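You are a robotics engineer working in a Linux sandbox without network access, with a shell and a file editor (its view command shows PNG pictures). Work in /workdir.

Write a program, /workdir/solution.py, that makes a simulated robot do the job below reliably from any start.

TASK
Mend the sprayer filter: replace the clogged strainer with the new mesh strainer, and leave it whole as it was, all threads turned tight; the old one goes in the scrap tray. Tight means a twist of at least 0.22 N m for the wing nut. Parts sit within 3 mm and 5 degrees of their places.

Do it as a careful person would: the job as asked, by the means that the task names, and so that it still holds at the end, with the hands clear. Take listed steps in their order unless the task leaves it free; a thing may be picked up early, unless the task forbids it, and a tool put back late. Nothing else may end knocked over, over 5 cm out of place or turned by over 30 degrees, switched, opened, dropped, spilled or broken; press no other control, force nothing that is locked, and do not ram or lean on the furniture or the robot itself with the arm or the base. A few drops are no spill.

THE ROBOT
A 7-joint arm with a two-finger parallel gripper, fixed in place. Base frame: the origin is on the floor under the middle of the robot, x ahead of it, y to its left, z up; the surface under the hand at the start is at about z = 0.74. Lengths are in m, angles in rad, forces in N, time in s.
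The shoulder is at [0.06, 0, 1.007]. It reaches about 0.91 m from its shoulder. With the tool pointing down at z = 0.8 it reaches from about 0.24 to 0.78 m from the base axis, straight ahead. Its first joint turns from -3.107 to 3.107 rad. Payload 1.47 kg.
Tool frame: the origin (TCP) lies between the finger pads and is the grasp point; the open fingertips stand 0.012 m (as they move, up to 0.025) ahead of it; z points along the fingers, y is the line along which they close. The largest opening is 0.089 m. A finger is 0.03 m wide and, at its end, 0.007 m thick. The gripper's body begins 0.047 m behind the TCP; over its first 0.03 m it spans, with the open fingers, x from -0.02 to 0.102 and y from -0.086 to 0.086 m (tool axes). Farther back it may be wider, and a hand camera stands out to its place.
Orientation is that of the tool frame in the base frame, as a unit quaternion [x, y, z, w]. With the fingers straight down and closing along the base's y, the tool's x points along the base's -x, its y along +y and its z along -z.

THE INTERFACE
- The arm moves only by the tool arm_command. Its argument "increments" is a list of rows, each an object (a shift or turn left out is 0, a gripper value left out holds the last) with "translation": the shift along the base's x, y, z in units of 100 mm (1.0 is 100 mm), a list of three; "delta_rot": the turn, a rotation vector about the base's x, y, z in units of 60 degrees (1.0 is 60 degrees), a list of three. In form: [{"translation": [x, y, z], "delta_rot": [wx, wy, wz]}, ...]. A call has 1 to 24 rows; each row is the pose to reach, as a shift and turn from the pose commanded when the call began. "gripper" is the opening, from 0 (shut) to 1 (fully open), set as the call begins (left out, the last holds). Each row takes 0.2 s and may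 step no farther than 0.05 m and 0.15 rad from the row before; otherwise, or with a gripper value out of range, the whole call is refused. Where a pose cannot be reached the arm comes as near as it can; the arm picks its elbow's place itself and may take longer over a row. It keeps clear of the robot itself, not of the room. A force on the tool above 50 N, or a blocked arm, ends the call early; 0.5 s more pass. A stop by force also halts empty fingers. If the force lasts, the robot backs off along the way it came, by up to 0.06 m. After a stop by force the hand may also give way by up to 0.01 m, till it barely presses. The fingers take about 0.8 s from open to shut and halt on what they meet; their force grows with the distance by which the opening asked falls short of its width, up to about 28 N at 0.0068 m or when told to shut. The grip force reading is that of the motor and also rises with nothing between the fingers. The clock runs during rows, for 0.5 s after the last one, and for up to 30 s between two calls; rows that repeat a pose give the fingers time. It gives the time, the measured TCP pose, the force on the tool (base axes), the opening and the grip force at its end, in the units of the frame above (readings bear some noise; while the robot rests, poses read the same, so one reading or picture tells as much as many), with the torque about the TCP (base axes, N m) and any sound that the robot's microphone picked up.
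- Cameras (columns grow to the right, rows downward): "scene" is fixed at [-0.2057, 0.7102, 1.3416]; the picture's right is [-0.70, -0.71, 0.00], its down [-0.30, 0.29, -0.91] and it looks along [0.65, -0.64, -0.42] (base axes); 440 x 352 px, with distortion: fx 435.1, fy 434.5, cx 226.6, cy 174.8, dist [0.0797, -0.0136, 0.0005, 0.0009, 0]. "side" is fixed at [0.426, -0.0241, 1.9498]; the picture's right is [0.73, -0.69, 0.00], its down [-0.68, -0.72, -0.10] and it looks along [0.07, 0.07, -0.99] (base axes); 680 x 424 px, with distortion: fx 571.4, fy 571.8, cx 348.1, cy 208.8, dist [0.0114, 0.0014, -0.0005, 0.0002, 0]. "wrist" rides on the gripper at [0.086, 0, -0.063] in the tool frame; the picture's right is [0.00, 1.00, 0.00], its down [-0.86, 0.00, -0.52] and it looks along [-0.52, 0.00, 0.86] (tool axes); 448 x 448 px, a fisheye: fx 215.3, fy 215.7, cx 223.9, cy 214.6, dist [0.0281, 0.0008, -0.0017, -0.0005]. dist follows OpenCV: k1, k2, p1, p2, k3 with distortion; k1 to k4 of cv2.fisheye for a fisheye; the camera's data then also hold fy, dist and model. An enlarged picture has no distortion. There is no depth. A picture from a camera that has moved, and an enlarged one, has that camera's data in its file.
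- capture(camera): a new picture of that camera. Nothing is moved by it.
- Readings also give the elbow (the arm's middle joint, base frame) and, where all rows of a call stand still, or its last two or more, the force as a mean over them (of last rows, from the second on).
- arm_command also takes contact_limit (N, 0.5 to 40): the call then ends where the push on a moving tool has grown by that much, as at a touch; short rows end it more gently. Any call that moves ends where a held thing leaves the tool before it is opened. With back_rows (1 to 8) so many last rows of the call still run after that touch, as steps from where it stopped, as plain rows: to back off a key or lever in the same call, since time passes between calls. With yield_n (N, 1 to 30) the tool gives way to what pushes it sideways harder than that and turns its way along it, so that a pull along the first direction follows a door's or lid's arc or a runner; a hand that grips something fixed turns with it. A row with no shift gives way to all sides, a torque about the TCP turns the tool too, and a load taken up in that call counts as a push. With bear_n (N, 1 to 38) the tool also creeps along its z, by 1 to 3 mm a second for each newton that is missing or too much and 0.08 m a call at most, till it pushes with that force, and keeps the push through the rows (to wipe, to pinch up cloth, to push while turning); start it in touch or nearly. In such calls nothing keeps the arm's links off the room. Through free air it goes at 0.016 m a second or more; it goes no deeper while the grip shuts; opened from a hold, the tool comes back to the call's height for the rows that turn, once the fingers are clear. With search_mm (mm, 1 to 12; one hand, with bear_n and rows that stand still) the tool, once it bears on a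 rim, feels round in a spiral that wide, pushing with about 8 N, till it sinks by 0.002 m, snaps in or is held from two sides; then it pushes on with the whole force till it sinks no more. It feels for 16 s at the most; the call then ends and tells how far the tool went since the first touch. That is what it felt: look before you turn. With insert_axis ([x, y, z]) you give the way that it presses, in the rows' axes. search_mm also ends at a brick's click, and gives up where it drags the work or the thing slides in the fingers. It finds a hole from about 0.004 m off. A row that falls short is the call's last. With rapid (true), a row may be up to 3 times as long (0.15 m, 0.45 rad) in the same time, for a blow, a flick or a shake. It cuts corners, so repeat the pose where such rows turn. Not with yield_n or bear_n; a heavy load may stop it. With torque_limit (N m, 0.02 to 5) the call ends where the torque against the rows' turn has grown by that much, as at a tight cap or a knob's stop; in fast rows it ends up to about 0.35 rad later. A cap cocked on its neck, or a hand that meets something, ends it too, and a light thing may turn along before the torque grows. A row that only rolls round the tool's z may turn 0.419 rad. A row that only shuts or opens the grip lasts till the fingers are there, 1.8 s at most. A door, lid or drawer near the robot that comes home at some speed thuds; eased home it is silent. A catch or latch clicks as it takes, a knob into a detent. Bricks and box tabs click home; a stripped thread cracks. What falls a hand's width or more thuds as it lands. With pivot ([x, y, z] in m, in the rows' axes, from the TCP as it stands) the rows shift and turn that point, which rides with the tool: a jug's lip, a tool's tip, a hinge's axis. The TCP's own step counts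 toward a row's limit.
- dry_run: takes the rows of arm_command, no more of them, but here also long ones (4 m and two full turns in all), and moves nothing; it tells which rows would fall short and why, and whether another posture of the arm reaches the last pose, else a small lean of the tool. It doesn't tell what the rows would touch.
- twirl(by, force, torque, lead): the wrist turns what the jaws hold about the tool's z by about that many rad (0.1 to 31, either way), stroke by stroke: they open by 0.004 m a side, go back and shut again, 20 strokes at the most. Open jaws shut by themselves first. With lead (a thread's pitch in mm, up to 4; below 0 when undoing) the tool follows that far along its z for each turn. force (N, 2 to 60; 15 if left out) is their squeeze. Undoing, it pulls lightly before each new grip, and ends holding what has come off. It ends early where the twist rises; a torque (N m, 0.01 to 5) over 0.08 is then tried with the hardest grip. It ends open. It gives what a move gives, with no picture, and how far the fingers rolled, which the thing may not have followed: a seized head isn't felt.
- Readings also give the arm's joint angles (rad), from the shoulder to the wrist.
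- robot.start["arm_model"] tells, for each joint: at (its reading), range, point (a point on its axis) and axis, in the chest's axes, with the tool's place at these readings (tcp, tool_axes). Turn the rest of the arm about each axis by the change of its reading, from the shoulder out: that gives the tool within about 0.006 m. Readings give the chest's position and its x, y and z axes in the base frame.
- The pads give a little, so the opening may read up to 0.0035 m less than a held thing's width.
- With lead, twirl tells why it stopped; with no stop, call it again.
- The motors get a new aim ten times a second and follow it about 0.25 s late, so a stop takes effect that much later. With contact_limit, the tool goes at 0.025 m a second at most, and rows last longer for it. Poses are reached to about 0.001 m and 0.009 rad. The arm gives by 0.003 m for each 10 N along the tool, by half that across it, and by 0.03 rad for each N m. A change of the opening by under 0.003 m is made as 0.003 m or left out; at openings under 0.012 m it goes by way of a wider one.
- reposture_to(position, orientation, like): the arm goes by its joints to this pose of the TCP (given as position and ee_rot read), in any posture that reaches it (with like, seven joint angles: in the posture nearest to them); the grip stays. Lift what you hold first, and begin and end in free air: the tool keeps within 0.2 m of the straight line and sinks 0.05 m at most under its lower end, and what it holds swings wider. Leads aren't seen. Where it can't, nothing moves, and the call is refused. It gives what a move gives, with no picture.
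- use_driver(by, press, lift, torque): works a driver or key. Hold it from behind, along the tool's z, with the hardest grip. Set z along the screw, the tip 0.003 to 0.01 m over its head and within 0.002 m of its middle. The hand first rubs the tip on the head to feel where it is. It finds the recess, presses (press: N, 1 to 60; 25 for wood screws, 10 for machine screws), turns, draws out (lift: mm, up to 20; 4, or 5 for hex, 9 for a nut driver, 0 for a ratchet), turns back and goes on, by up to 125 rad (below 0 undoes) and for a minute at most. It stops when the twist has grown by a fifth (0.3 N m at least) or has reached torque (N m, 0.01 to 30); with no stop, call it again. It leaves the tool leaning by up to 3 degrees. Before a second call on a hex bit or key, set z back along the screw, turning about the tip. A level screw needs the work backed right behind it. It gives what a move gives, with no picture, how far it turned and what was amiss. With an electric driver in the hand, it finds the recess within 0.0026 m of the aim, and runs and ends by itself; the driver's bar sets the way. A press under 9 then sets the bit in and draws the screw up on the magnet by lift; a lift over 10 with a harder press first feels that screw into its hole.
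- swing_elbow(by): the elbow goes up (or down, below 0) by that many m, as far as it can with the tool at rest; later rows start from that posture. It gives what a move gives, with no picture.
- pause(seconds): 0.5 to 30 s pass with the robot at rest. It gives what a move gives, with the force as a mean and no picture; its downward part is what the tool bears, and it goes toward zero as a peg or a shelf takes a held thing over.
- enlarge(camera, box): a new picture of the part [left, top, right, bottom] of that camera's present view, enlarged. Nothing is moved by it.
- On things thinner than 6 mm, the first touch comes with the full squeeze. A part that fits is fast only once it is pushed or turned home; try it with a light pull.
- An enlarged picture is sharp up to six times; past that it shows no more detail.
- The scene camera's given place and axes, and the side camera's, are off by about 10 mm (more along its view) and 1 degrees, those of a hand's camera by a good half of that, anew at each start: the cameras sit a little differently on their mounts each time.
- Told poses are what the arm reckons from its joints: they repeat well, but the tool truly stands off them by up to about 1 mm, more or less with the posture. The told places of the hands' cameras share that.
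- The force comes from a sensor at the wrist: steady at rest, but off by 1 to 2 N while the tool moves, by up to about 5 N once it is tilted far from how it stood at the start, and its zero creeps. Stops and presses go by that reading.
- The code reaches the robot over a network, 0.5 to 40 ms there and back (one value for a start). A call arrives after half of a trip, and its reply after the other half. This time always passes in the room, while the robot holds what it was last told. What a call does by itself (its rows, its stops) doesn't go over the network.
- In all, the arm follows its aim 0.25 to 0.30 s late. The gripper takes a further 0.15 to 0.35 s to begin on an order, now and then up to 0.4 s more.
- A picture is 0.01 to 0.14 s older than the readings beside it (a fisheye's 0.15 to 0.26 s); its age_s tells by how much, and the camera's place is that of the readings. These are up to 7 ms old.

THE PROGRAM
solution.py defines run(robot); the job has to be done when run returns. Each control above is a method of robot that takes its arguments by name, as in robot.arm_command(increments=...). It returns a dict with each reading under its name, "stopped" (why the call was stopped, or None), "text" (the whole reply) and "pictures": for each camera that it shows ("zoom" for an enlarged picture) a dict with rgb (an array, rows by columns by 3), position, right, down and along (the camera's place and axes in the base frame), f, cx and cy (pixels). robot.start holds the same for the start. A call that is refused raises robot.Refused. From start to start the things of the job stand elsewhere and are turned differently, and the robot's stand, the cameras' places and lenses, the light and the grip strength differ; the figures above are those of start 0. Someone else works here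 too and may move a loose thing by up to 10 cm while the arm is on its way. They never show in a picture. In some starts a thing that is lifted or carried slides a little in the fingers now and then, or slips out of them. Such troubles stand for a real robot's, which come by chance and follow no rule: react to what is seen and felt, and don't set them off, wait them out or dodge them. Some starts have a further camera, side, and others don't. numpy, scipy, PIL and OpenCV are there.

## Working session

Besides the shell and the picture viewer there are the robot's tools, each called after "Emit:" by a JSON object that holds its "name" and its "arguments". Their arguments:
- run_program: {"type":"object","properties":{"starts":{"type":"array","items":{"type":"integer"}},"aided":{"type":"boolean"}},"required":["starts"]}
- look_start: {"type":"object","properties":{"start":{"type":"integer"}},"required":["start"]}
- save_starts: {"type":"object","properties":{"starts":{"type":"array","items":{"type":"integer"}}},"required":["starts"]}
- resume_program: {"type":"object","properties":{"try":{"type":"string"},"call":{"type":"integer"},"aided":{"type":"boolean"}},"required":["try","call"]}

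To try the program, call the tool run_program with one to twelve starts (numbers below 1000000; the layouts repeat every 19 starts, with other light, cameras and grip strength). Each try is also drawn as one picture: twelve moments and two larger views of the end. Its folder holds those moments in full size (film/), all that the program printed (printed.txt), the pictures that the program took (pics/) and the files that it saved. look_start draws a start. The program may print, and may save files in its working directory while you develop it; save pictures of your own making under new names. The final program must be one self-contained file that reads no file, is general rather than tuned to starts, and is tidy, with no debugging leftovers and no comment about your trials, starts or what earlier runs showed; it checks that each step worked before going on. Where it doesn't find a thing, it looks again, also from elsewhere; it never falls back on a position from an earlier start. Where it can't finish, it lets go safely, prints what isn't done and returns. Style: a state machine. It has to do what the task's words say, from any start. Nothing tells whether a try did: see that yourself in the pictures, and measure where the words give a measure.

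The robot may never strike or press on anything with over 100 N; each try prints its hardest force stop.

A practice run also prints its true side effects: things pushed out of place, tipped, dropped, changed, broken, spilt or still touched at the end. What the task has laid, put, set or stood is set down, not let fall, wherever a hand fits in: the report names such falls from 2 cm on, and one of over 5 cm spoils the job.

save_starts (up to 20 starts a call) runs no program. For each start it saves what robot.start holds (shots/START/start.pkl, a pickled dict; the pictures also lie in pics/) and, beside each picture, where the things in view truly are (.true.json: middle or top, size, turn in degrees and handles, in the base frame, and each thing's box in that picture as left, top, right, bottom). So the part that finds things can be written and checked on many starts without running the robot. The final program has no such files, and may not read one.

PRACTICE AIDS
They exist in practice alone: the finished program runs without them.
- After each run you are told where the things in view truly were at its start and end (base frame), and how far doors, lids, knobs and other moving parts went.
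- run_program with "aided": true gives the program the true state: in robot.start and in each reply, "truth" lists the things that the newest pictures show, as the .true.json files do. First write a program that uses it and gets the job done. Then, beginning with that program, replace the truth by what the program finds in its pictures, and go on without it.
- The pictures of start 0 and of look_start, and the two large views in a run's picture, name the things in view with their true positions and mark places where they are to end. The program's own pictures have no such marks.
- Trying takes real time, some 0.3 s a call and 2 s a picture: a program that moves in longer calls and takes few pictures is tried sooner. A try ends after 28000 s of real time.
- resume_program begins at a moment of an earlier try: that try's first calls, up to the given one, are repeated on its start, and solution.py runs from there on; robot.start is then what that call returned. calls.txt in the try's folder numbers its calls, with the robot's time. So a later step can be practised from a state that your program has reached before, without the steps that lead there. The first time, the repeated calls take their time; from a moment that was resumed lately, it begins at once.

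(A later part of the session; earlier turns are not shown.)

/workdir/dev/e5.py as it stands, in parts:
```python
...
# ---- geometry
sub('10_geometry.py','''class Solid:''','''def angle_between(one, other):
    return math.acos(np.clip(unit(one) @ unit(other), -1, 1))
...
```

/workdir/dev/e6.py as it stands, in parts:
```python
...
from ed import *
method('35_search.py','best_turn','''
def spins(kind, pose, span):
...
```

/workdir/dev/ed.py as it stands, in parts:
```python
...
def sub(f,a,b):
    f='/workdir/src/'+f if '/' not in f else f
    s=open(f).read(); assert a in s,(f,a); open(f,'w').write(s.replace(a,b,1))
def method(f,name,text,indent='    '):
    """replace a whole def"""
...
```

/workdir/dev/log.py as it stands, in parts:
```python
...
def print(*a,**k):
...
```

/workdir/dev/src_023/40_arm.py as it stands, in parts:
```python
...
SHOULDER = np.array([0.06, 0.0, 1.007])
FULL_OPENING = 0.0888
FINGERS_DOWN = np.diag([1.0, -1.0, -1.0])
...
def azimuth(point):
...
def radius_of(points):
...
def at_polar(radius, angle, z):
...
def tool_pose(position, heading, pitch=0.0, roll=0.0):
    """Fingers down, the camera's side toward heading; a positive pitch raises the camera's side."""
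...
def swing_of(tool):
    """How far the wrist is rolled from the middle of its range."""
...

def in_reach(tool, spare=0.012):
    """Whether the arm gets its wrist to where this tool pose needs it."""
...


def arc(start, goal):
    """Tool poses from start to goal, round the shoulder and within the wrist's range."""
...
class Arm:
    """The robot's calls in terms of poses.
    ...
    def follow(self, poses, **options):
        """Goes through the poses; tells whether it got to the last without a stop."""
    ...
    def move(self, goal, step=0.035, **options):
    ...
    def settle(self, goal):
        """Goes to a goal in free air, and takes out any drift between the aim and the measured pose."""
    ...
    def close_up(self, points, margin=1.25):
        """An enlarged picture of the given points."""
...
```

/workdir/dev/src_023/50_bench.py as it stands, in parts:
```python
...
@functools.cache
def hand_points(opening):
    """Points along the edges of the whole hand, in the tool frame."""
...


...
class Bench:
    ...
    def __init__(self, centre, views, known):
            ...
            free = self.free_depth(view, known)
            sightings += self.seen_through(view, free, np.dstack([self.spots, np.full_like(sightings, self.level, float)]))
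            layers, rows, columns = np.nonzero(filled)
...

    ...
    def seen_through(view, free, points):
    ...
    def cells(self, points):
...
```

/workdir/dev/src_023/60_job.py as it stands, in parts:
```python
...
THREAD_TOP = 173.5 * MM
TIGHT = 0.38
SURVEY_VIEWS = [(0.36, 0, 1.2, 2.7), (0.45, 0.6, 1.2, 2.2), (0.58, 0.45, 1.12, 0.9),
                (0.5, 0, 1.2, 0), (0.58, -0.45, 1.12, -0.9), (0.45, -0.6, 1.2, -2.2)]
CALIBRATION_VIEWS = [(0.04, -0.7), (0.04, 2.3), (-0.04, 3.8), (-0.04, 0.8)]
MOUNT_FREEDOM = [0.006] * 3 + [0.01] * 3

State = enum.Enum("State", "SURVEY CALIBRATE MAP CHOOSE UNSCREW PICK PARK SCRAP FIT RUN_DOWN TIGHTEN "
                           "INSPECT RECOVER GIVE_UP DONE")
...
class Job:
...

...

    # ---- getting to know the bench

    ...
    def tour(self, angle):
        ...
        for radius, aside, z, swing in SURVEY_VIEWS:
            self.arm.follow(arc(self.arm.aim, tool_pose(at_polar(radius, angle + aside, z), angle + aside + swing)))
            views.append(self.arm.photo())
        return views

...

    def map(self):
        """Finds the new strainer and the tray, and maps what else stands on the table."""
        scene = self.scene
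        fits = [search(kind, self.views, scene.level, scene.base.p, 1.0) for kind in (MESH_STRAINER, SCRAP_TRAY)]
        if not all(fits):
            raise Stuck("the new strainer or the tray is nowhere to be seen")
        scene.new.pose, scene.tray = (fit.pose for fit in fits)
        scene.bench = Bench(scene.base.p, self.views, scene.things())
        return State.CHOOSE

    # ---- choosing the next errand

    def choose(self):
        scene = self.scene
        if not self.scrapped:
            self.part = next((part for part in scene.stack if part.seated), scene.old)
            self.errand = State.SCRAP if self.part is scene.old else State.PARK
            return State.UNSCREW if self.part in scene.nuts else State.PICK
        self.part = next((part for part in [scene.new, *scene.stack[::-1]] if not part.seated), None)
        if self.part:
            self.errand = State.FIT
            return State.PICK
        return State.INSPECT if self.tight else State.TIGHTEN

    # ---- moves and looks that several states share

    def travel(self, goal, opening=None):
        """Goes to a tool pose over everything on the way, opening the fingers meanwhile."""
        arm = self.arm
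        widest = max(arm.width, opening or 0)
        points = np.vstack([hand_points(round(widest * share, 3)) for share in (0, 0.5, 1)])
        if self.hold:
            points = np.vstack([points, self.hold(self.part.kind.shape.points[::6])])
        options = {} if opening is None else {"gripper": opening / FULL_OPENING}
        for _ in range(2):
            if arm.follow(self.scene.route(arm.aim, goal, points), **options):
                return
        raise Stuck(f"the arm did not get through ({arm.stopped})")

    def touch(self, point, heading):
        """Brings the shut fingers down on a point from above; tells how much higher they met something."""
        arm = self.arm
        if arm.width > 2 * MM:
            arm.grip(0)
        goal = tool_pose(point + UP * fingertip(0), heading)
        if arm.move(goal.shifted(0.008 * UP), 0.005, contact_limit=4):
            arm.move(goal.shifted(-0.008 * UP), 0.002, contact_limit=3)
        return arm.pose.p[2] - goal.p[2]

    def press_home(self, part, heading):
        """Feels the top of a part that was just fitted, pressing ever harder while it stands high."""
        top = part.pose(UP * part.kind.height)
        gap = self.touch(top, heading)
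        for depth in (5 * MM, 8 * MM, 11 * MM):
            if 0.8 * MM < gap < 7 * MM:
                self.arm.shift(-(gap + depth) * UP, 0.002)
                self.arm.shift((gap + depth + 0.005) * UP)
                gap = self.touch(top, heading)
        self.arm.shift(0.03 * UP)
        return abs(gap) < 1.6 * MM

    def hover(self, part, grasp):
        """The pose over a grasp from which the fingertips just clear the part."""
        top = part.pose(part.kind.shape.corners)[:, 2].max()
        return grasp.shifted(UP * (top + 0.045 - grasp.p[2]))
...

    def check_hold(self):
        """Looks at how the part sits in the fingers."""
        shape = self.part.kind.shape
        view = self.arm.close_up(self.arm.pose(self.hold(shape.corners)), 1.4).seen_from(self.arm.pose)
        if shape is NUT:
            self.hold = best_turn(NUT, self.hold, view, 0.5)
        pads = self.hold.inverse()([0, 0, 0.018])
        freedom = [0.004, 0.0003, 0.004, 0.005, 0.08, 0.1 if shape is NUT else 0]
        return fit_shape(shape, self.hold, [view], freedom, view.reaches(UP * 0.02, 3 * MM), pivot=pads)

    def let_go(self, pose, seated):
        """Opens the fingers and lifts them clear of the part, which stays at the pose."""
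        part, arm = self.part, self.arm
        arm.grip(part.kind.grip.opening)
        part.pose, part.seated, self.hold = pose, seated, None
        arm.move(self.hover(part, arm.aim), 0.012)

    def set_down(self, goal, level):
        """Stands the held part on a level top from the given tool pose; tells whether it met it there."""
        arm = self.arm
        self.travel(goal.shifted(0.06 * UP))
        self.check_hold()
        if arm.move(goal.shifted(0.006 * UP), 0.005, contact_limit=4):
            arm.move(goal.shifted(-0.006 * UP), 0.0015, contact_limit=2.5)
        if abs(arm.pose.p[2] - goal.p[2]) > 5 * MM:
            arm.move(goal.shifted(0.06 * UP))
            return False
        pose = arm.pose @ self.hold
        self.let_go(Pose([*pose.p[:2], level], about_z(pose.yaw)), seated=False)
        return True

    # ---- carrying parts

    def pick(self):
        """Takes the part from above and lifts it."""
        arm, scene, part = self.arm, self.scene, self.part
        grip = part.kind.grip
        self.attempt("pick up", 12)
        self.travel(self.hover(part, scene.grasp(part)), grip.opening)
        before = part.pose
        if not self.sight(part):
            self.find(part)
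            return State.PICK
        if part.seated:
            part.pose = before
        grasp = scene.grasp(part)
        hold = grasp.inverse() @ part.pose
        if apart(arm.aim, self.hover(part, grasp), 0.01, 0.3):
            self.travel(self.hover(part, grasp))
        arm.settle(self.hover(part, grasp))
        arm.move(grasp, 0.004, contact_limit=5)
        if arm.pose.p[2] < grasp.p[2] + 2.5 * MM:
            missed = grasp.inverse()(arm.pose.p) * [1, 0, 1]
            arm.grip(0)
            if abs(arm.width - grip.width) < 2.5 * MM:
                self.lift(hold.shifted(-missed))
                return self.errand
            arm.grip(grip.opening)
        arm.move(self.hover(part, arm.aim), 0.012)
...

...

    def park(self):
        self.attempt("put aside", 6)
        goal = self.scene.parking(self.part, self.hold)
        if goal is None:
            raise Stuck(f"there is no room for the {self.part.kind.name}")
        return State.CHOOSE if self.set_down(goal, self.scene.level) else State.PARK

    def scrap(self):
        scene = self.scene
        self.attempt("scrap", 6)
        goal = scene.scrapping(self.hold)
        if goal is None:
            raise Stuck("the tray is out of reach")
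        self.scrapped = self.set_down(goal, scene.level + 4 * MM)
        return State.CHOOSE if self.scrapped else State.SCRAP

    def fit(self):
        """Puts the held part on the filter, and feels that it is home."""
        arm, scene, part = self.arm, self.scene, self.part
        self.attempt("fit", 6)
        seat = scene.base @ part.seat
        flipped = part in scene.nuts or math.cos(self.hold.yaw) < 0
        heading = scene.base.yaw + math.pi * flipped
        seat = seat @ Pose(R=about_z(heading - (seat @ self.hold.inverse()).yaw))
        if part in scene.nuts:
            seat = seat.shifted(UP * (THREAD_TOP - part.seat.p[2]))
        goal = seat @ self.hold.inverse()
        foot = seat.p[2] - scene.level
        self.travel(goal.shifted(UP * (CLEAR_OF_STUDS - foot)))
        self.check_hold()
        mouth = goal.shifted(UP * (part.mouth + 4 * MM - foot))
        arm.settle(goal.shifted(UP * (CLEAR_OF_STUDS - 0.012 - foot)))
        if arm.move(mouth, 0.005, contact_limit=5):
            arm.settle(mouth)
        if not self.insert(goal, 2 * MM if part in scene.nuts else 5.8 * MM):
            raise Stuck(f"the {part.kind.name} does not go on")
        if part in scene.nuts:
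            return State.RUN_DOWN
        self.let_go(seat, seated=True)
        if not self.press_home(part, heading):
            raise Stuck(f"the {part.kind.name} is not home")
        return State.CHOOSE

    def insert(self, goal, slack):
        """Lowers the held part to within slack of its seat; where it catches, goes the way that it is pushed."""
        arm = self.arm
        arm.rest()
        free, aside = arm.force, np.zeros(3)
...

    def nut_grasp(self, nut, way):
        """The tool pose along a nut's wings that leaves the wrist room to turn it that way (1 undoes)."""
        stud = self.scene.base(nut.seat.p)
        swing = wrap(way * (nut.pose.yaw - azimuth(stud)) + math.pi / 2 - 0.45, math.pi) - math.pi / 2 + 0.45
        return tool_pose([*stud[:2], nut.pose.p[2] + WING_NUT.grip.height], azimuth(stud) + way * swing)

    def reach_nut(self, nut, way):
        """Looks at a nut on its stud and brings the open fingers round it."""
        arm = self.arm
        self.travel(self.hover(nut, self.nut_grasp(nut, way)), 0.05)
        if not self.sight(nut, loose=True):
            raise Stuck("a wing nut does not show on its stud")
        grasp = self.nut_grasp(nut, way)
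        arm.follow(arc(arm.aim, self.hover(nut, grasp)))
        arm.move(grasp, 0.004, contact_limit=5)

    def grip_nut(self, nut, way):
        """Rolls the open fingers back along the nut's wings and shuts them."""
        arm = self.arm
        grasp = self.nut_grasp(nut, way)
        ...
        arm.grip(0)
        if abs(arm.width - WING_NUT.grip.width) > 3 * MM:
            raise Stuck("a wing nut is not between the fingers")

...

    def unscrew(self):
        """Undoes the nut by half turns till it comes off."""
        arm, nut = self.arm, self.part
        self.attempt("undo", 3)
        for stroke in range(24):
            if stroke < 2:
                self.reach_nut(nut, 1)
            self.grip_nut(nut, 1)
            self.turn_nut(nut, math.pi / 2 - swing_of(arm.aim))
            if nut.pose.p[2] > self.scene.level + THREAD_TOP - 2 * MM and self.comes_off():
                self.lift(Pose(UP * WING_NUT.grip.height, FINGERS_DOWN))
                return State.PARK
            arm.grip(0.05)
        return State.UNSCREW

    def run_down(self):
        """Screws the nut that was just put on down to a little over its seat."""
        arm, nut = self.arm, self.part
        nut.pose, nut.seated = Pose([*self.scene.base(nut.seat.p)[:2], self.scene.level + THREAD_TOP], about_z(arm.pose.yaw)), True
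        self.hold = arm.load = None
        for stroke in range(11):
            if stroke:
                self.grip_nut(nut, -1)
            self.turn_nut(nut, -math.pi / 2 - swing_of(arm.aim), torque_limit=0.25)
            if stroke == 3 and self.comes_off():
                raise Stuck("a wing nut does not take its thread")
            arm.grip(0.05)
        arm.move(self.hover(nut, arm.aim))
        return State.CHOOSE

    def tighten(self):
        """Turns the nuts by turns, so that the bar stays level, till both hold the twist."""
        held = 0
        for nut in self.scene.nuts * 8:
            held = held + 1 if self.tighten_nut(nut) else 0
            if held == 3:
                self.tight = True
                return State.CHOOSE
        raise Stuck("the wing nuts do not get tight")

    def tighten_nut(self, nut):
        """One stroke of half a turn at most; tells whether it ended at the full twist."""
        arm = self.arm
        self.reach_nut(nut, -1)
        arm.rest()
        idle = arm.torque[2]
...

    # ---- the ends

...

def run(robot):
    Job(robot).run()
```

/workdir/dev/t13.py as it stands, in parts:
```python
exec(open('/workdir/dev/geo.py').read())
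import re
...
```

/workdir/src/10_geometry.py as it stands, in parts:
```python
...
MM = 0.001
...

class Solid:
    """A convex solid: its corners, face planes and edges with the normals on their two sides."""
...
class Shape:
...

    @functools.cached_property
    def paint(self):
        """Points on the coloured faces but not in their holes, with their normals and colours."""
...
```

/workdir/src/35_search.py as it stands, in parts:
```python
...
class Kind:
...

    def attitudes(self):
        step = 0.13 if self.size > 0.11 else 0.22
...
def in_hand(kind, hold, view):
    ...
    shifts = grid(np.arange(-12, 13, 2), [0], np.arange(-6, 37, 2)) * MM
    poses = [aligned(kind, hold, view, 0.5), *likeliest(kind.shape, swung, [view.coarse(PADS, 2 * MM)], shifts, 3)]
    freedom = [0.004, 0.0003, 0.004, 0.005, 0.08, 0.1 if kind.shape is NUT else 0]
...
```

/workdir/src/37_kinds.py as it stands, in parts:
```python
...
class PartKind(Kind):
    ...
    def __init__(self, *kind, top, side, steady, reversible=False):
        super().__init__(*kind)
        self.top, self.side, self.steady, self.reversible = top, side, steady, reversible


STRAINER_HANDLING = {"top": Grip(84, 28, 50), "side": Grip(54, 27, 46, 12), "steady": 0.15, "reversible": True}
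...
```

```bash
cd /workdir && cat > dev/e7.py <<'E'
import sys; sys.path.insert(0,'/workdir/dev')
from ed import *
sub('35_search.py','shifts, 3)]','shifts, 5)]')
sub('10_geometry.py','''class Solid:''','''def righting(axis, tilt):
    """The least turn that brings an axis to a tilt from the vertical."""
    return turn(unit(np.cross(axis, UP)) * (angle_between(axis, UP) - tilt))


class Solid:''')
sub('35_search.py','''    def attitudes(self):''','''    def nearest_tilt(self, pose):
        return self.tilts[np.abs(self.tilts - pose.tilt).argmin()]

    def settled(self, pose, tilt, level):
        """The pose rocked to a tilt and set on a level."""
        rotation = righting(pose.R[:, 2], tilt) @ pose.R
        return Pose([*pose.p[:2], self.resting(rotation, level).p[2]], rotation)

    def attitudes(self):''')
sub('37_kinds.py','''self.top, self.side, self.steady, self.reversible = top, side, steady, reversible
''','''self.top, self.side, self.steady, self.reversible = top, side, steady, reversible
        self.reversal = Pose(UP * self.height, about_x(math.pi))
''')
sub('40_arm.py','''def in_reach(''','''def lean_of(tool):
    return math.pi - tool.tilt


def in_reach(''')
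method('50_bench.py','hand_points','''
def hand_points(opening, leaning=False):
    """Points along the edges of the whole hand in the tool frame; a leaning hand brings the wrist low too."""
    shapes = [finger_shape(round(opening, 3)), HAND_BODY, *[WRIST_JOINTS] * leaning]
    return np.vstack([points for shape in shapes for points in (shape.corners, shape.points[::2])])
''','')
sub('50_bench.py','@functools.cache\ndef hand_points','def hand_points')
sub('50_bench.py','''            sightings += self.seen_through(view, free, np.dstack([self.spots, np.full_like(sightings, self.level, float)]))''','''            sightings += self.seen_through(view, free, np.dstack([self.spots, np.full(sightings.shape, self.level)]))''')
E
python3 dev/e7.py
cat > src/55_scene.py <<'E'
# ---------------------------------------------------------------- what is where

TABLE = 0.74
CLEAR_OF_STUDS = STUD_TOP + 0.02
SLANT = 0.87
HEADINGS = np.arange(12) * math.pi / 6


class Thing:
    """Something loose. pose is its last known place in the base frame, and None while it is carried."""

    def __init__(self, kind):
        self.kind, self.pose = kind, None
        self.seated = self.lost = self.examined = False

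    @property
    def middle(self):
        return self.pose(self.kind.middle)

    @property
    def corners(self):
        return self.pose(self.kind.shape.corners)


class Part(Thing):
    """A part of the filter: seat is its place in the filter's frame, mouth the height where it begins to go on."""

    def __init__(self, kind, seat, mouth, x=0, seated=True):
        super().__init__(kind)
        self.seat, self.mouth, self.seated = Pose([x * MM, 0, seat * MM]), mouth * MM, seated
        self.storey = self.seat.p[2] + kind.height

    @property
    def upright(self):
        return self.pose.tilt < 0.6

    @property
    def grip(self):
        return self.kind.top if self.upright else self.kind.side

    def hover(self, grasp):
        """The pose behind a grasp at which the fingertips just clear the part."""
        return grasp @ Pose(UP * (grasp.inverse()(self.corners)[:, 2].min() - 0.045))

    def top_grasps(self):
        period = math.pi if self.seated else self.kind.period or math.pi / 8
        return [self.pose @ Pose(UP * self.kind.top.along, about_z(angle) @ FINGERS_DOWN)
                for angle in np.arange(0, 2 * math.pi - 1e-6, period)]

    def side_grasps(self, pitch):
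        """Tool poses across a part that lies or is on its head. A pitched tool points toward its foot."""
        kind, grip = self.kind, self.kind.side
        heights = self.corners[:, 2]
        pad = np.array([-0.015 if pitch else 0, 0, fingertip(grip.width)])
        anywhere = kind.height > 0.05 and not pitch
        stations = np.linspace(0.2, 0.8, 5) * kind.height if anywhere else [grip.along]
        tools = []
        for pose in [self.pose, *[self.pose @ kind.reversal] * kind.reversible]:
            heading = pose.yaw if kind is CLAMP_BAR else math.atan2(-pose.R[1, 2], -pose.R[0, 2])
            headings = HEADINGS if pose.tilt > 2.8 else [heading] if pitch else [heading, heading + math.pi]
            for point in pose(np.outer(stations, UP)):
                point[2] = max(point[2] - grip.depth, heights.max() - 0.043, heights.min() + 2 * MM)
                tools += [tool_pose(point, heading, pitch) @ Pose([0, aside, 0] - pad)
                          for heading in headings for aside in ([0, -6 * MM, 6 * MM] if anywhere else [0])]
        return tools

    def hold_in(self, grasp):
        """Its pose in the tool frame once the fingers have shut on it."""
        hold = grasp.inverse() @ self.pose
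        if self.kind.reversible and hold.R[2, 2] > 0:
            hold = hold @ self.kind.reversal
        return hold.shifted(hold(self.kind.middle) * [0, -1, 0])


def stance_for(kind, hold, width):
    """The tool's rotation that brings a held part as near to upright as the table lets the hand."""
    hand = np.vstack([hand_points(width, True), hand_points(width + 0.014)])
    corners = hold(kind.shape.corners)
    tilts = [*np.linspace(0, kind.steady, 4), *kind.tilts[1:]]
    stances = [righting(FINGERS_DOWN @ hold.R[:, 2], tilt) @ FINGERS_DOWN for tilt in tilts]
    stances = [stance for stance in stances if lean_of(Pose(R=stance)) < 1.06]
    return max(stances, key=lambda stance: min((hand @ stance[2]).min() - (corners @ stance[2]).min(), 1.2 * MM))


class Scene:
    """The places of the filter, the tray and the parts, and the choice of grips and spots among them.

    balked holds tool poses at or from which the hand met something unforeseen.
    """

    def __init__(self):
        self.base = self.bench = None
        self.tray = Thing(SCRAP_TRAY)
        self.nuts = [Part(WING_NUT, 166, 182.5, x) for x in (-STUD, STUD)]
        self.stack = [*self.nuts, Part(CLAMP_BAR, 154, 182.5), Part(FILTER_HOUSING, 46, 54),
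                      Part(STRAINER_STOPPER, 122, 130)]
        self.old, self.new = Part(CLOGGED_STRAINER, 54, 101), Part(MESH_STRAINER, 54, 101, seated=False)
        self.assembly = [self.new, *self.stack[::-1]]
        self.loose = [*self.stack, self.old, self.new, self.tray]
        self.balked = []

    @property
    def level(self):
        return self.base.p[2]

    def place_filter(self, base):
        """Takes the filter's pose with its x axis to the right of the way from the shoulder."""
        across = azimuth(base.p) - math.pi / 2
        self.base = Pose(base.p, about_z(across + wrap(base.yaw - across, math.pi)))
        for part in self.loose:
            if part.seated:
                part.pose = self.base @ part.seat

    def shapes(self, without=None, tray=TRAY_WALLS):
        """The (shape, pose) of all that has a known place."""
        known = [thing for thing in self.loose if thing.pose and not thing.lost and thing is not without]
        return [(BARE_FILTER, self.base), *((tray if thing is self.tray else thing.kind.shape, thing.pose)
                                            for thing in known)]

    def on_filter(self, part):
        return bool((np.abs(self.base.inverse()(part.middle)[:2]) < [0.07, 0.04]).all())

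    def stud_near(self, point):
        return self.base([math.copysign(STUD * MM, self.base.inverse()(point)[0]), 0, 0])

    def on_stud(self, part):
        offset = part.pose.p - self.stud_near(part.pose.p)
        return part in self.nuts and np.linalg.norm(offset[:2]) < 5 * MM and offset[2] < STUD_TOP - 2 * MM

    @property
    def scrapped(self):
        if not self.old.pose or self.old.lost:
            return False
        inside = self.tray.pose.inverse()(self.old.middle)
        return bool((np.abs(inside) < [0.075, 0.055, 0.05]).all())

    # ---- finding things again

    def shows(self, thing, views):
        """Whether the pictures bear out a thing's place, or at least cannot tell against it."""
        shape, covers = thing.kind.shape, self.shapes(without=thing)
        points = [[len(shape.outline(thing.pose, view.camera.p, hiding)[0]) for hiding in (covers, ())]
                  for view in views]
        visible, whole = np.sum(points, axis=0)
        return visible < 0.4 * whole or refine(thing.kind, thing.pose, views, covers=covers).quality > 0.3

    def locate(self, thing, views, within, mirages=()):
        """The best fit of a thing near its last place: on the table, on something, or on its way onto its seat."""
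        kind, covers = thing.kind, self.shapes(without=thing)
        taken = [*mirages, *(other.middle for other in self.loose
                             if other.kind is kind and other is not thing and other.pose and not other.lost)]

        def vacant(pose):
            return all(np.linalg.norm(pose(kind.middle) - point) > 0.015 for point in taken)

        def plausible(pose):
            middle = pose(kind.middle)
            outside = all(shape.distance(place.inverse()([middle]))[0] > 2 * MM for shape, place in covers)
            return outside and vacant(pose) and self.bench.top[self.bench.cells(middle)]

        best = None
        if thing is not self.tray:
            seats = [self.base @ other.seat for other in self.loose if other.kind is kind]
            shifts = grid([-3 * MM, 0, 3 * MM], [-3 * MM, 0, 3 * MM],
                          np.arange(0, thing.mouth - thing.seat.p[2] + 0.012, 3 * MM))
            poses = [pose for seat in seats for pose in likeliest(kind.shape, spins(kind, seat, 1.6), views, shifts, 2)]
            best = best_of(refine(kind, pose, views, loose=True, covers=covers) for pose in filter(vacant, poses))
        for height in (0, 0.042, 0.16):
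            if not (height and best and best.quality > 0.5):
                best = best_of([best, search(kind, views, self.level + height, thing.middle, within, plausible, covers)])
        return best if best and best.quality > 0.33 else None

    def place(self, thing, pose):
        """Takes a fitted pose, made exact where the thing is on its seat or plainly rests on the table."""
        tilt = thing.kind.nearest_tilt(pose)
        resting = thing.kind.settled(pose, tilt, self.level)
        if thing.seated:
            shift = (self.base @ thing.seat).p - pose.p
            slack = 0.012 if thing in self.nuts else 3 * MM
            thing.seated = np.linalg.norm(shift[:2]) < 4 * MM and abs(shift[2]) < slack
        if thing.seated and thing not in self.nuts:
            thing.pose = self.base @ thing.seat
        else:
            thing.pose = pose if apart(pose, resting, 3 * MM, 0.07) else resting
        thing.lost = False

    # ---- choosing grips and spots

    def route(self, start, goal, points):
        return self.bench.route(self.bench.relief(self.shapes()), start, goal, points)

    def room(self, relief, part, tool):
        """How much room the open hand has at a grasp and behind it; little or none where it cannot go."""
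        hover = part.hover(tool)
        points = hand_points(part.grip.opening, lean_of(tool) > 0.3)
        room = self.bench.clearance(relief, np.vstack([tool(points), hover(points)]))
        reached = in_reach(tool) and in_reach(hover.shifted(0.08 * UP * (lean_of(tool) > 0.3)), 0)
        balked = sum(not apart(hover, other, 5 * MM, 0.2) for other in self.balked)
        return min(room, 0.024) - 0.02 * balked - (not reached)

    def slanted_grasps(self, relief, part, room):
        """The grasps, with so much room, from which a lying part can be turned toward upright."""
        tools = [] if part.kind is CLAMP_BAR else part.side_grasps(SLANT)
        return [tool for tool in tools if self.room(relief, part, tool) >= room]

    def grasp(self, part, to_stand):
        """The roomiest tool pose for taking a part; a lying one is taken aslant if it is to stand and can be."""
        relief = self.bench.relief([] if part.seated else self.shapes(without=part))
        if part.upright:
            tools = part.top_grasps()
        else:
            tools = to_stand and self.slanted_grasps(relief, part, 0.005) or part.side_grasps(0)

        def merit(tool):
            askew = part.upright and abs(wrap(tool.yaw - part.pose.yaw, math.pi)) > 0.1
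            off_middle = np.linalg.norm((tool.p - part.middle)[:2])
            return self.room(relief, part, tool) - 0.002 * abs(swing_of(tool)) - 0.008 * askew - 0.15 * off_middle

        return max(tools, key=merit)

    def landings(self, relief, kind, hold, width, stances, spots, costs):
        """Tool poses in reach that put a held part on one of the spots, the best first."""
        for other in self.balked:
            costs = costs + 0.5 * np.maximum(0.06 - np.linalg.norm((spots - other.p)[:, :2], axis=1), 0)
        options = []
        for stance in stances:
            lean = lean_of(Pose(R=stance))
            points = np.vstack([hand_points(width + 0.022, lean > 0.3), hold(kind.shape.points[::6])])
            for heading in HEADINGS:
                tool = kind.resting(about_z(heading) @ stance @ hold.R, 0) @ hold.inverse()
                room = self.bench.clearance(relief, spots[:, None] + tool(points))
                swings = wrap(tool.yaw - np.arctan2(*(spots - SHOULDER).T[1::-1]))
                merits = np.minimum(room, 0.036) - costs - 0.002 * np.abs(swings) - 0.2 * lean
                options += [(merit, tool, spot) for merit, spot in zip(merits, spots)]
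        options.sort(key=lambda option: -option[0])
        tools = (tool.shifted(spot) for _, tool, spot in options)
        return (tool for tool in tools if in_reach(tool) and in_reach(tool.shifted(0.06 * UP), 0))

    def parking(self, part, hold, width):
        """Where to put a part on the bare table: near the filter, off the edges and away from the other parts.

        One that cannot be stood up from this hold is laid where the hand can come at it aslant.
        """
        bench, kind = self.bench, part.kind
        spots = np.dstack([bench.spots, np.full(bench.bare.shape, self.level)])[::3, ::3]
        inland, distances = bench.inland[::3, ::3], np.linalg.norm(spots - self.base.p, axis=2)
        chosen = bench.bare[::3, ::3] & (inland > 0.05) & (np.abs(radius_of(spots) - 0.47) < 0.17) & (distances < 0.42)
        spots, costs = spots[chosen], (0.04 * distances + 0.1 * np.maximum(0.15 - inland, 0))[chosen]
        for other in [*self.stack, self.new]:
            if other.pose and not other.seated:
                gaps = np.linalg.norm((spots - other.middle)[:, :2], axis=1) - kind.size / 2
                costs += 0.4 * np.maximum((0.075 if other is self.new else 0.05) - gaps, 0)
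        relief = bench.relief(self.shapes(tray=TRAY))
        laid = copy.copy(part)
        for tool in self.landings(relief, kind, hold, width, [stance_for(kind, hold, width)], spots, costs):
            laid.pose = tool @ hold
            stands = laid.pose.tilt < kind.steady + 0.1 or kind is CLAMP_BAR
            if in_reach(tool.shifted(Bench.HEADROOM * UP), 0) and (stands or self.slanted_grasps(relief, laid, 0.016)):
                return tool
        return None

    def scrapping(self, hold, width):
        """Where to put the old strainer in the tray: in its middle, or as near to that as the arm reaches."""
        inner = grid(range(-54, 55, 9), range(-32, 33, 8), [4]) * MM
        costs = 0.2 * np.linalg.norm(inner[:, :2], axis=1)
        kind = self.old.kind
        held = Pose(R=FINGERS_DOWN @ hold.R)
        level = righting(held.R[:, 2], kind.nearest_tilt(held)) @ FINGERS_DOWN
        stances = [about_y(-lean) @ level for lean in (0, 0.06, 0.12, 0.18)]
        relief = self.bench.relief(self.shapes())
        return next(self.landings(relief, kind, hold, width, stances, self.tray.pose(inner), costs), None)
E
cat > dev/e8.py <<'E'
import sys; sys.path.insert(0,'/workdir/dev')
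from ed import *
J='60_job.py'
s=open('/workdir/src/'+J).read()
a=s.index('State = enum'); b=s.index('    # ---- getting to know')
s=s[:a]+'''LOOKING_HEIGHT = 0.31

State = enum.Enum("State", "SURVEY CALIBRATE MAP CHOOSE UNSCREW PICK PARK SCRAP FIT RUN_DOWN TIGHTEN "
                           "RECOVER SEEK INSPECT GIVE_UP LEAVE DONE")


class Surprise(Exception):
    """Something is not where it was thought to be."""


class Stuck(Exception):
    """A step cannot be done."""


class Job:
    """The state machine. Each state is the method of its name, and returns the next state.

    part is the part in work and errand the state that it is bound for. While it is carried, hold is its
    pose in the tool frame, and square tells that it sits there truly enough to be fitted.
    """

    def __init__(self, robot):
        self.arm = Arm(robot)
        self.scene = Scene()
        self.views = []
        self.part = self.errand = self.hold = None
        self.square = self.tight = False
        self.reason = None
        self.tries = collections.Counter()

    def run(self):
        state = State.SURVEY
        while state is not State.DONE:
            try:
                state = getattr(self, state.name.lower())()
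            except (Slipped, Surprise, Stuck, self.arm.robot.Refused) as trouble:
                state = self.after(state, trouble)

    def after(self, state, trouble):
        """The state that deals with a trouble met in another."""
        if self.reason:
            return State.LEAVE if state is State.GIVE_UP else State.DONE
        if isinstance(trouble, (Slipped, Surprise)):
            return State.RECOVER if isinstance(trouble, Slipped) else State.SEEK
        self.reason = str(trouble)
        return State.GIVE_UP

    def attempt(self, step, limit):
        """Counts a try at a step with the present part."""
        self.tries[step, self.part] += 1
        if self.tries[step, self.part] > limit:
            raise Stuck(f"could not {step} the {self.part.kind.name}")

'''+s[b:]
s=s.replace('0.01] * 3\n\nLOOKING','0.01] * 3\nLOOKING')
open('/workdir/src/'+J,'w').write(s)
sub(J,'''            self.arm.follow(arc(self.arm.aim, tool_pose(at_polar(radius, angle + aside, z), angle + aside + swing)))
''','''            self.travel(tool_pose(at_polar(radius, angle + aside, z), angle + aside + swing))
''')
method(J,'map','''
    def map(self):
        """Finds the new strainer and the tray, and maps what else stands on the table."""
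        scene = self.scene
        for thing in (scene.new, scene.tray):
            fit = search(thing.kind, self.views, scene.level, scene.base.p, 1.0)
            for aside in (0.5, -0.5):
                if fit is None:
                    self.arm.move(Pose([*self.arm.aim.p[:2], 1.12], self.arm.aim.R))
                    fit = search(thing.kind, self.tour(azimuth(scene.base.p) + aside), scene.level, scene.base.p, 1.0)
            if fit is None:
                raise Stuck(f"the {thing.kind.name} is nowhere to be seen")
            thing.pose = fit.pose
        scene.bench = Bench(scene.base.p, self.views, scene.shapes(tray=TRAY))
        return State.CHOOSE
''')
method(J,'choose','''
    def choose(self):
        """Goes on with the part in hand, or else takes the next one; what sits over that comes off first."""
        scene = self.scene
        if any(thing.lost for thing in scene.loose):
            return State.SEEK
        if self.hold:
            return State.PARK if self.errand is State.FIT and not self.square else self.errand
        wanted = next((part for part in scene.assembly if not part.seated), None) if scene.scrapped else scene.old
        if wanted is None:
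            return State.INSPECT if self.tight else State.TIGHTEN
        buried = wanted is not scene.old or scene.on_filter(wanted)
        over = [part for part in scene.stack if buried and part.storey > wanted.storey and scene.on_filter(part)]
        self.part = over[0] if over else wanted
        self.errand = State.PARK if over else State.SCRAP if wanted is scene.old else State.FIT
        return State.UNSCREW if scene.on_stud(self.part) else State.PICK
''')
method(J,'travel','''
    def travel(self, goal, opening=None):
        """Goes to a tool pose over everything on the way, opening the fingers meanwhile; low down it feels its way."""
        arm, scene = self.arm, self.scene
        if scene.bench is None:
            arm.follow(arc(arm.aim, goal))
            return
        widest = max(arm.width, opening or 0)
        leaning = max(lean_of(arm.aim), lean_of(goal)) > 0.3
        points = np.vstack([hand_points(0), hand_points(widest / 2), hand_points(widest, leaning)])
        if self.hold:
            points = np.vstack([points, self.hold(self.part.kind.shape.points[::6])])
        way = scene.route(arm.aim, goal, points)
        high = [tool(points)[:, 2].min() > scene.level + Bench.HEADROOM - 0.01 for tool in way]
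        cut = max((number + 1 for number in np.flatnonzero(high)), default=0)
        options = {} if opening is None else {"gripper": opening / FULL_OPENING}
        if not (arm.follow(way[:cut], **options) and arm.follow(way[cut:], contact_limit=8, **options)):
            self.balk(goal)

    def balk(self, pose):
        """Lifts the hand off something unforeseen, and shuns the pose that led to it."""
        self.scene.balked.append(pose)
        self.arm.shift(0.04 * UP, 0.01)
        raise Surprise

    def overhead(self, point, swing):
        """The tool pose for looking down on a point."""
        position = at_polar(np.clip(radius_of(point), 0.3, 0.6), azimuth(point), self.scene.level + LOOKING_HEIGHT)
        return tool_pose(position, azimuth(point) + swing)

    def look_round(self, point, look):
        """Pictures of a place from three sides."""
        views = []
        for swing in np.copysign(2.1, swing_of(self.arm.aim)) * np.array([1, 0, -1]):
            self.travel(self.overhead(point, swing))
            views.append(look())
        return views
''')
method(J,'hover','')
method(J,'find','')
method(J,'sight','''
    def sight(self, thing):
        """Takes a close look at a thing where it should be, and corrects its place."""
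        kind, covers = thing.kind, self.scene.shapes(without=thing)
        view = self.arm.close_up(thing.corners, 1.5)
        pose = aligned(kind, thing.pose, view, 1.6)
        fit, free = (refine(kind, pose, [view], 3 * MM, loose, covers) for loose in (False, True))
        if free.quality > fit.quality + 0.08 or self.scene.on_stud(thing):
            fit = free
        examined, thing.examined = thing.examined, False
        if fit.quality > SEEN:
            self.scene.place(thing, fit.pose)
        elif not examined:
            thing.lost = True
            raise Surprise
''')
method(J,'check_hold','''
    def check_hold(self):
        """Looks at how the part sits in the fingers; tells whether it has shifted there."""
        kind, arm = self.part.kind, self.arm
        slid = self.hold.shifted(0.012 * UP)
        view = arm.close_up(arm.pose(np.vstack([self.hold(kind.shape.corners), slid(kind.shape.corners)])), 1.4)
        fit = in_hand(kind, self.hold, view.seen_from(arm.pose))
        shift = fit.pose(self.hold.inverse()(PADS)) - PADS
        swing = angle_between(fit.pose.R[:, 2], self.hold.R[:, 2])
        shifted = fit.quality > SEEN and (np.linalg.norm(shift) > 4 * MM or swing > 0.09)
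        if shifted:
            self.hold, self.square = fit.pose, False
        elif kind is WING_NUT:
            self.hold = Pose(self.hold.p, self.hold.R @ about_z((self.hold.inverse() @ fit.pose).yaw))
        return shifted
''')
method(J,'let_go','''
    def let_go(self, pose, seated):
        """Opens the fingers and draws them clear of the part, which stays at the pose."""
        part, arm = self.part, self.arm
        arm.grip(arm.width + 0.014)
        part.pose, part.seated, self.hold = pose, seated, None
        arm.move(part.hover(arm.aim), 0.012)
''')
method(J,'set_down','''
    def set_down(self, goal, level):
        """Lowers the held part to a tool pose, at which it should meet a level top, and lets it go there.

        If the top keeps coming at another height, it is the hold that is amiss: then the part is let go all
        the same, and looked for afterwards.
        """
        arm, part, kind = self.arm, self.part, self.part.kind
        self.travel(goal.shifted(0.045 * UP))
        if self.check_hold():
            return
        if arm.move(goal.shifted(0.006 * UP), 0.005, contact_limit=4):
            arm.move(goal.shifted(-0.015 * UP), 0.0015, contact_limit=2.5)
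        amiss = abs(arm.pose.p[2] - goal.p[2]) > 6 * MM
        self.tries["land"] = self.tries["land"] + 1 if amiss else 0
        if 0 < self.tries["land"] < 3:
            self.balk(goal)
        pose = arm.pose @ self.hold
        self.let_go(kind.settled(pose, 0 if pose.tilt < kind.steady + 0.1 else kind.nearest_tilt(pose), level), False)
        part.lost = amiss
''')
method(J,'pick','''
    def pick(self):
        """Looks at the part, takes it and lifts it."""
        arm, scene, part = self.arm, self.scene, self.part
        to_stand = self.errand is not State.SCRAP
        self.attempt("pick up", 16)
        self.travel(part.hover(scene.grasp(part, to_stand)), part.grip.opening)
        self.sight(part)
        grasp = scene.grasp(part, to_stand)
        hover = part.hover(grasp)
        if apart(arm.aim, hover, 0.01, 0.3) or abs(arm.width - part.grip.opening) > 4 * MM:
            self.travel(hover, part.grip.opening)
        arm.settle(hover)
        arm.move(grasp, 0.004, contact_limit=5)
        missed = grasp.inverse()(arm.pose.p) * [1, 0, 1]
        if missed[2] > -3 * MM:
            arm.grip(0)
            if abs(arm.width - part.grip.width) < (2.5 if part.upright else 4) * MM:
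                return self.lift(part.hold_in(grasp).shifted(-missed), part.pose.tilt < 0.001)
            arm.grip(part.grip.opening)
        arm.move(hover, 0.012)
        scene.balked.append(hover)
        part.lost = True
        return State.SEEK
''')
method(J,'lift','''
    def lift(self, hold, square):
        """Lifts the gripped part off the table, or clear of the studs."""
        arm, scene, part = self.arm, self.scene, self.part
        rise = scene.level + CLEAR_OF_STUDS - part.corners[:, 2].min() if scene.on_filter(part) else 0.02
        self.hold, self.square, arm.load = hold, square, arm.width
        part.pose, part.seated = None, False
        arm.shift(rise * UP, 0.01)
        self.check_hold()
        return State.CHOOSE
''')
method(J,'park','''
    def park(self):
        """Puts the held part on the table, upright if the hold allows."""
        self.attempt("put down", 12)
        goal = self.scene.parking(self.part, self.hold, self.arm.width)
        if goal is None:
            raise Stuck(f"there is no room for the {self.part.kind.name}")
        self.set_down(goal, self.scene.level)
        return State.CHOOSE
''')
method(J,'scrap','''
    def scrap(self):
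        """Looks at the tray and puts the old strainer in."""
        scene = self.scene
        self.attempt("scrap", 8)
        self.travel(self.overhead(scene.tray.middle, 0))
        self.sight(scene.tray)
        goal = scene.scrapping(self.hold, self.arm.width)
        if goal is None:
            raise Stuck("the tray is out of reach")
        self.set_down(goal, scene.level + 4 * MM)
        return State.CHOOSE
''')
method(J,'fit','''
    def fit(self):
        """Puts the held part on the filter, and feels that it is home."""
        arm, scene, part = self.arm, self.scene, self.part
        self.attempt("fit", 6)
        is_nut = part in scene.nuts
        seat = scene.base @ part.seat
        heading = scene.base.yaw + math.pi * (is_nut or math.cos(self.hold.yaw) < 0)
        seat = seat @ Pose(R=about_z(heading - (seat @ self.hold.inverse()).yaw))
        if is_nut:
            seat = seat.shifted(UP * (THREAD_TOP - part.seat.p[2]))
        goal = seat @ self.hold.inverse()
        foot = seat.p[2] - scene.level
        clear, mouth = (goal.shifted(UP * (height - foot)) for height in (CLEAR_OF_STUDS, part.mouth + 4 * MM))
        self.travel(clear)
        if self.check_hold():
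            return State.CHOOSE
        arm.settle(clear.shifted(-0.012 * UP))
        if arm.move(mouth, 0.005, contact_limit=5):
            arm.settle(mouth)
        if not self.insert(goal, 2 * MM if is_nut else 5.8 * MM):
            arm.move(Pose([*arm.aim.p[:2], clear.p[2]], arm.aim.R), 0.01)
            self.square = False
        elif is_nut:
            return State.RUN_DOWN
        else:
            self.let_go(seat, seated=True)
            part.seated = self.press_home(part, heading)
            part.lost = not part.seated
        return State.CHOOSE
''')
method(J,'nut_grasp','''
    def nut_grasp(self, nut, way):
        """The tool pose along a nut's wings that leaves the wrist room to turn it that way (1 undoes)."""
        stud = self.scene.stud_near(nut.pose.p)
        swing = wrap(way * (nut.pose.yaw - azimuth(stud)) + math.pi / 2 - 0.45, math.pi) - math.pi / 2 + 0.45
        return tool_pose([*stud[:2], nut.pose.p[2] + WING_NUT.top.along], azimuth(stud) + way * swing)
''')
method(J,'reach_nut','''
    def reach_nut(self, nut, way):
        """Looks at a nut on its stud and brings the open fingers round it."""
        self.travel(nut.hover(self.nut_grasp(nut, way)), NUT_OPENING)
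        self.sight(nut)
        grasp = self.nut_grasp(nut, way)
        self.arm.follow(arc(self.arm.aim, nut.hover(grasp)))
        self.arm.move(grasp, 0.004, contact_limit=5)

    def leave_nut(self, nut):
        self.arm.grip(NUT_OPENING)
        self.arm.move(nut.hover(self.arm.aim))
''')
sub(J,'TIGHT = 0.38\n','TIGHT = 0.38\nNUT_OPENING = 0.05\nNUT_HOLD = Pose(UP * WING_NUT.top.along, FINGERS_DOWN)\n')
sub(J,'''        if abs(arm.width - WING_NUT.grip.width) > 3 * MM:
            raise Stuck("a wing nut is not between the fingers")''','''        if abs(arm.width - WING_NUT.top.width) > 3 * MM:
            self.leave_nut(nut)
            nut.lost = True
            raise Surprise''')
method(J,'unscrew','''
    def unscrew(self):
        """Undoes the nut by half turns till it comes off."""
        arm, nut = self.arm, self.part
        self.attempt("undo", 5)
        self.tight = False
        for stroke in range(24):
            if stroke < 2:
                self.reach_nut(nut, 1)
            self.grip_nut(nut, 1)
            self.turn_nut(nut, math.pi / 2 - swing_of(arm.aim))
            if nut.pose.p[2] > self.scene.level + THREAD_TOP - 2 * MM and self.comes_off():
                return self.lift(NUT_HOLD, True)
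            arm.grip(NUT_OPENING)
        return State.UNSCREW
''')
method(J,'run_down','''
    def run_down(self):
        """Screws the nut that was just put on down to a little over its seat, and tries that it has taken."""
        arm, nut = self.arm, self.part
        nut.pose = Pose(self.scene.base(nut.seat.p * [1, 1, 0] + UP * THREAD_TOP), about_z(arm.pose.yaw))
        nut.seated, self.hold, arm.load = True, None, None
        for stroke in range(11):
            if stroke:
                arm.grip(NUT_OPENING)
                self.grip_nut(nut, -1)
            self.turn_nut(nut, -math.pi / 2 - swing_of(arm.aim), torque_limit=0.25)
            if stroke == 3 and self.comes_off():
                return self.lift(NUT_HOLD, False)
        self.leave_nut(nut)
        return State.CHOOSE
''')
method(J,'tighten','''
    def tighten(self):
        """Turns the nuts by turns, so that the bar stays level, till both hold the twist down on the bar."""
        scene = self.scene
        self.part, held = scene.nuts[0], 0
        self.attempt("tighten", 5)
        for nut in scene.nuts * 16:
            held = held + 1 if self.tighten_nut(nut) else 0
            if held == 3:
                break
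        for nut in scene.nuts:
            nut.seated = nut.pose.p[2] < scene.level + BAR_TOP + 3 * MM
        self.tight = held == 3
        return State.CHOOSE
''')
sub(J,'''        arm.grip(0.05)
        arm.move(self.hover(nut, arm.aim))
        return twist''','''        self.leave_nut(nut)
        return twist''')
s=open('/workdir/src/'+J).read()
a=s.index('    # ---- the ends'); b=s.index('def run(robot)')
s=s[:a]+'''    # ---- troubles

    def recover(self):
        """After a slip: goes on if the fingers still hold the part, or else counts it as lost."""
        arm, part = self.arm, self.part
        arm.grip(0)
        if arm.width > 2.5 * MM:
            arm.load, self.square = arm.width, False
            self.check_hold()
        else:
            part.pose, part.lost, self.hold = arm.pose @ self.hold, True, None
        return State.CHOOSE

    def seek(self):
        """Looks from all sides for what is lost, and for anything else round there that has moved."""
        arm, scene = self.arm, self.scene
        self.tries["seek"] += 1
        if self.tries["seek"] > 24:
            raise Stuck("things keep turning up out of place")
        lost = next((thing for thing in scene.loose if thing.lost), None)
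        centre = lost.middle if lost else arm.pose.p
        views = self.look_round(centre, arm.photo)
        for thing in scene.loose:
            near = thing.pose and np.linalg.norm((thing.middle - centre)[:2]) < 0.3
            if near and not thing.lost and not scene.shows(thing, views):
                fit = scene.locate(thing, views, 0.2)
                if fit and fit.quality > 0.45:
                    scene.place(thing, fit.pose)
        if lost:
            self.find(lost, views)
        return State.CHOOSE

    def find(self, thing, views):
        """Makes sure of a lost thing's place: by the pictures at hand, else by a tour of the whole table."""
        scene, mirages = self.scene, []
        for count in range(6):
            if count in (2, 4):
                views = self.tour(azimuth(scene.base.p if count == 2 else thing.middle))
            fit = scene.locate(thing, views, 0.45 if count < 2 else 1.5, mirages)
            if fit:
                mirages.append(fit.pose(thing.kind.middle))
                corners = fit.pose(thing.kind.shape.corners)
                close_ups = self.look_round(mirages[-1], functools.partial(self.arm.close_up, corners, 1.8))
                fit = examine(thing.kind, fit.pose, close_ups, scene.shapes(without=thing))
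                if fit.quality > SEEN:
                    scene.place(thing, fit.pose)
                    thing.examined = True
                    return
        raise Stuck(f"the {thing.kind.name} is nowhere to be seen")

    # ---- the ends

    def inspect(self):
        """Sees that the old strainer is still in the tray, and leaves the hand high over it."""
        scene = self.scene
        self.travel(self.overhead(scene.tray.middle, 0))
        self.sight(scene.tray)
        self.sight(scene.old)
        if not scene.scrapped:
            return State.CHOOSE
        print("The filter is mended.")
        return State.DONE

    def give_up(self):
        """Tells what is left undone, and puts down what is held."""
        scene = self.scene
        undone = [] if scene.scrapped else ["the clogged strainer is not in the tray"]
        undone += [f"the {part.kind.name} is not in its place" for part in scene.assembly if not part.seated]
        undone += [] if self.tight else ["the wing nuts are not tightened"]
        print(f"Not done, because {self.reason}: {'; '.join(undone) or 'the last look is missing'}.")
        for _ in range(3):
            goal = self.hold and scene.parking(self.part, self.hold, self.arm.width)
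            if goal:
                self.set_down(goal, scene.level)
        return State.LEAVE

    def leave(self):
        """Lets go, only once what is still held bears on something, and lifts the hand."""
        arm = self.arm
        arm.load = None
        if self.hold:
            arm.shift((self.scene.level - arm.aim.p[2]) * UP, 0.005, contact_limit=4)
        arm.grip(arm.width + 0.014)
        arm.shift(max(TABLE + LOOKING_HEIGHT - arm.aim.p[2], 0) * UP)
        return State.DONE


'''+s[b:]
open('/workdir/src/'+J,'w').write(s)
sub('55_scene.py','''        offset = part.pose.p - self.stud_near(part.pose.p)
        return part in self.nuts and np.linalg.norm(offset[:2]) < 5 * MM and offset[2] < STUD_TOP - 2 * MM''','''        offset = part.pose.p - self.stud_near(part.pose.p)
        return part in self.nuts and np.linalg.norm(offset[:2]) < 5 * MM and 0.1 < offset[2] < STUD_TOP - 2 * MM''')
E
python3 dev/e8.py; grep -n "^$" -c src/60_job.py; python3 -m pyflakes --version 2>/dev/null; dev/build.sh; awk 'length>120{print FILENAME": "FNR}' src/*.py
```

```text
62
1854 solution.py
src/55_scene.py: 170
```

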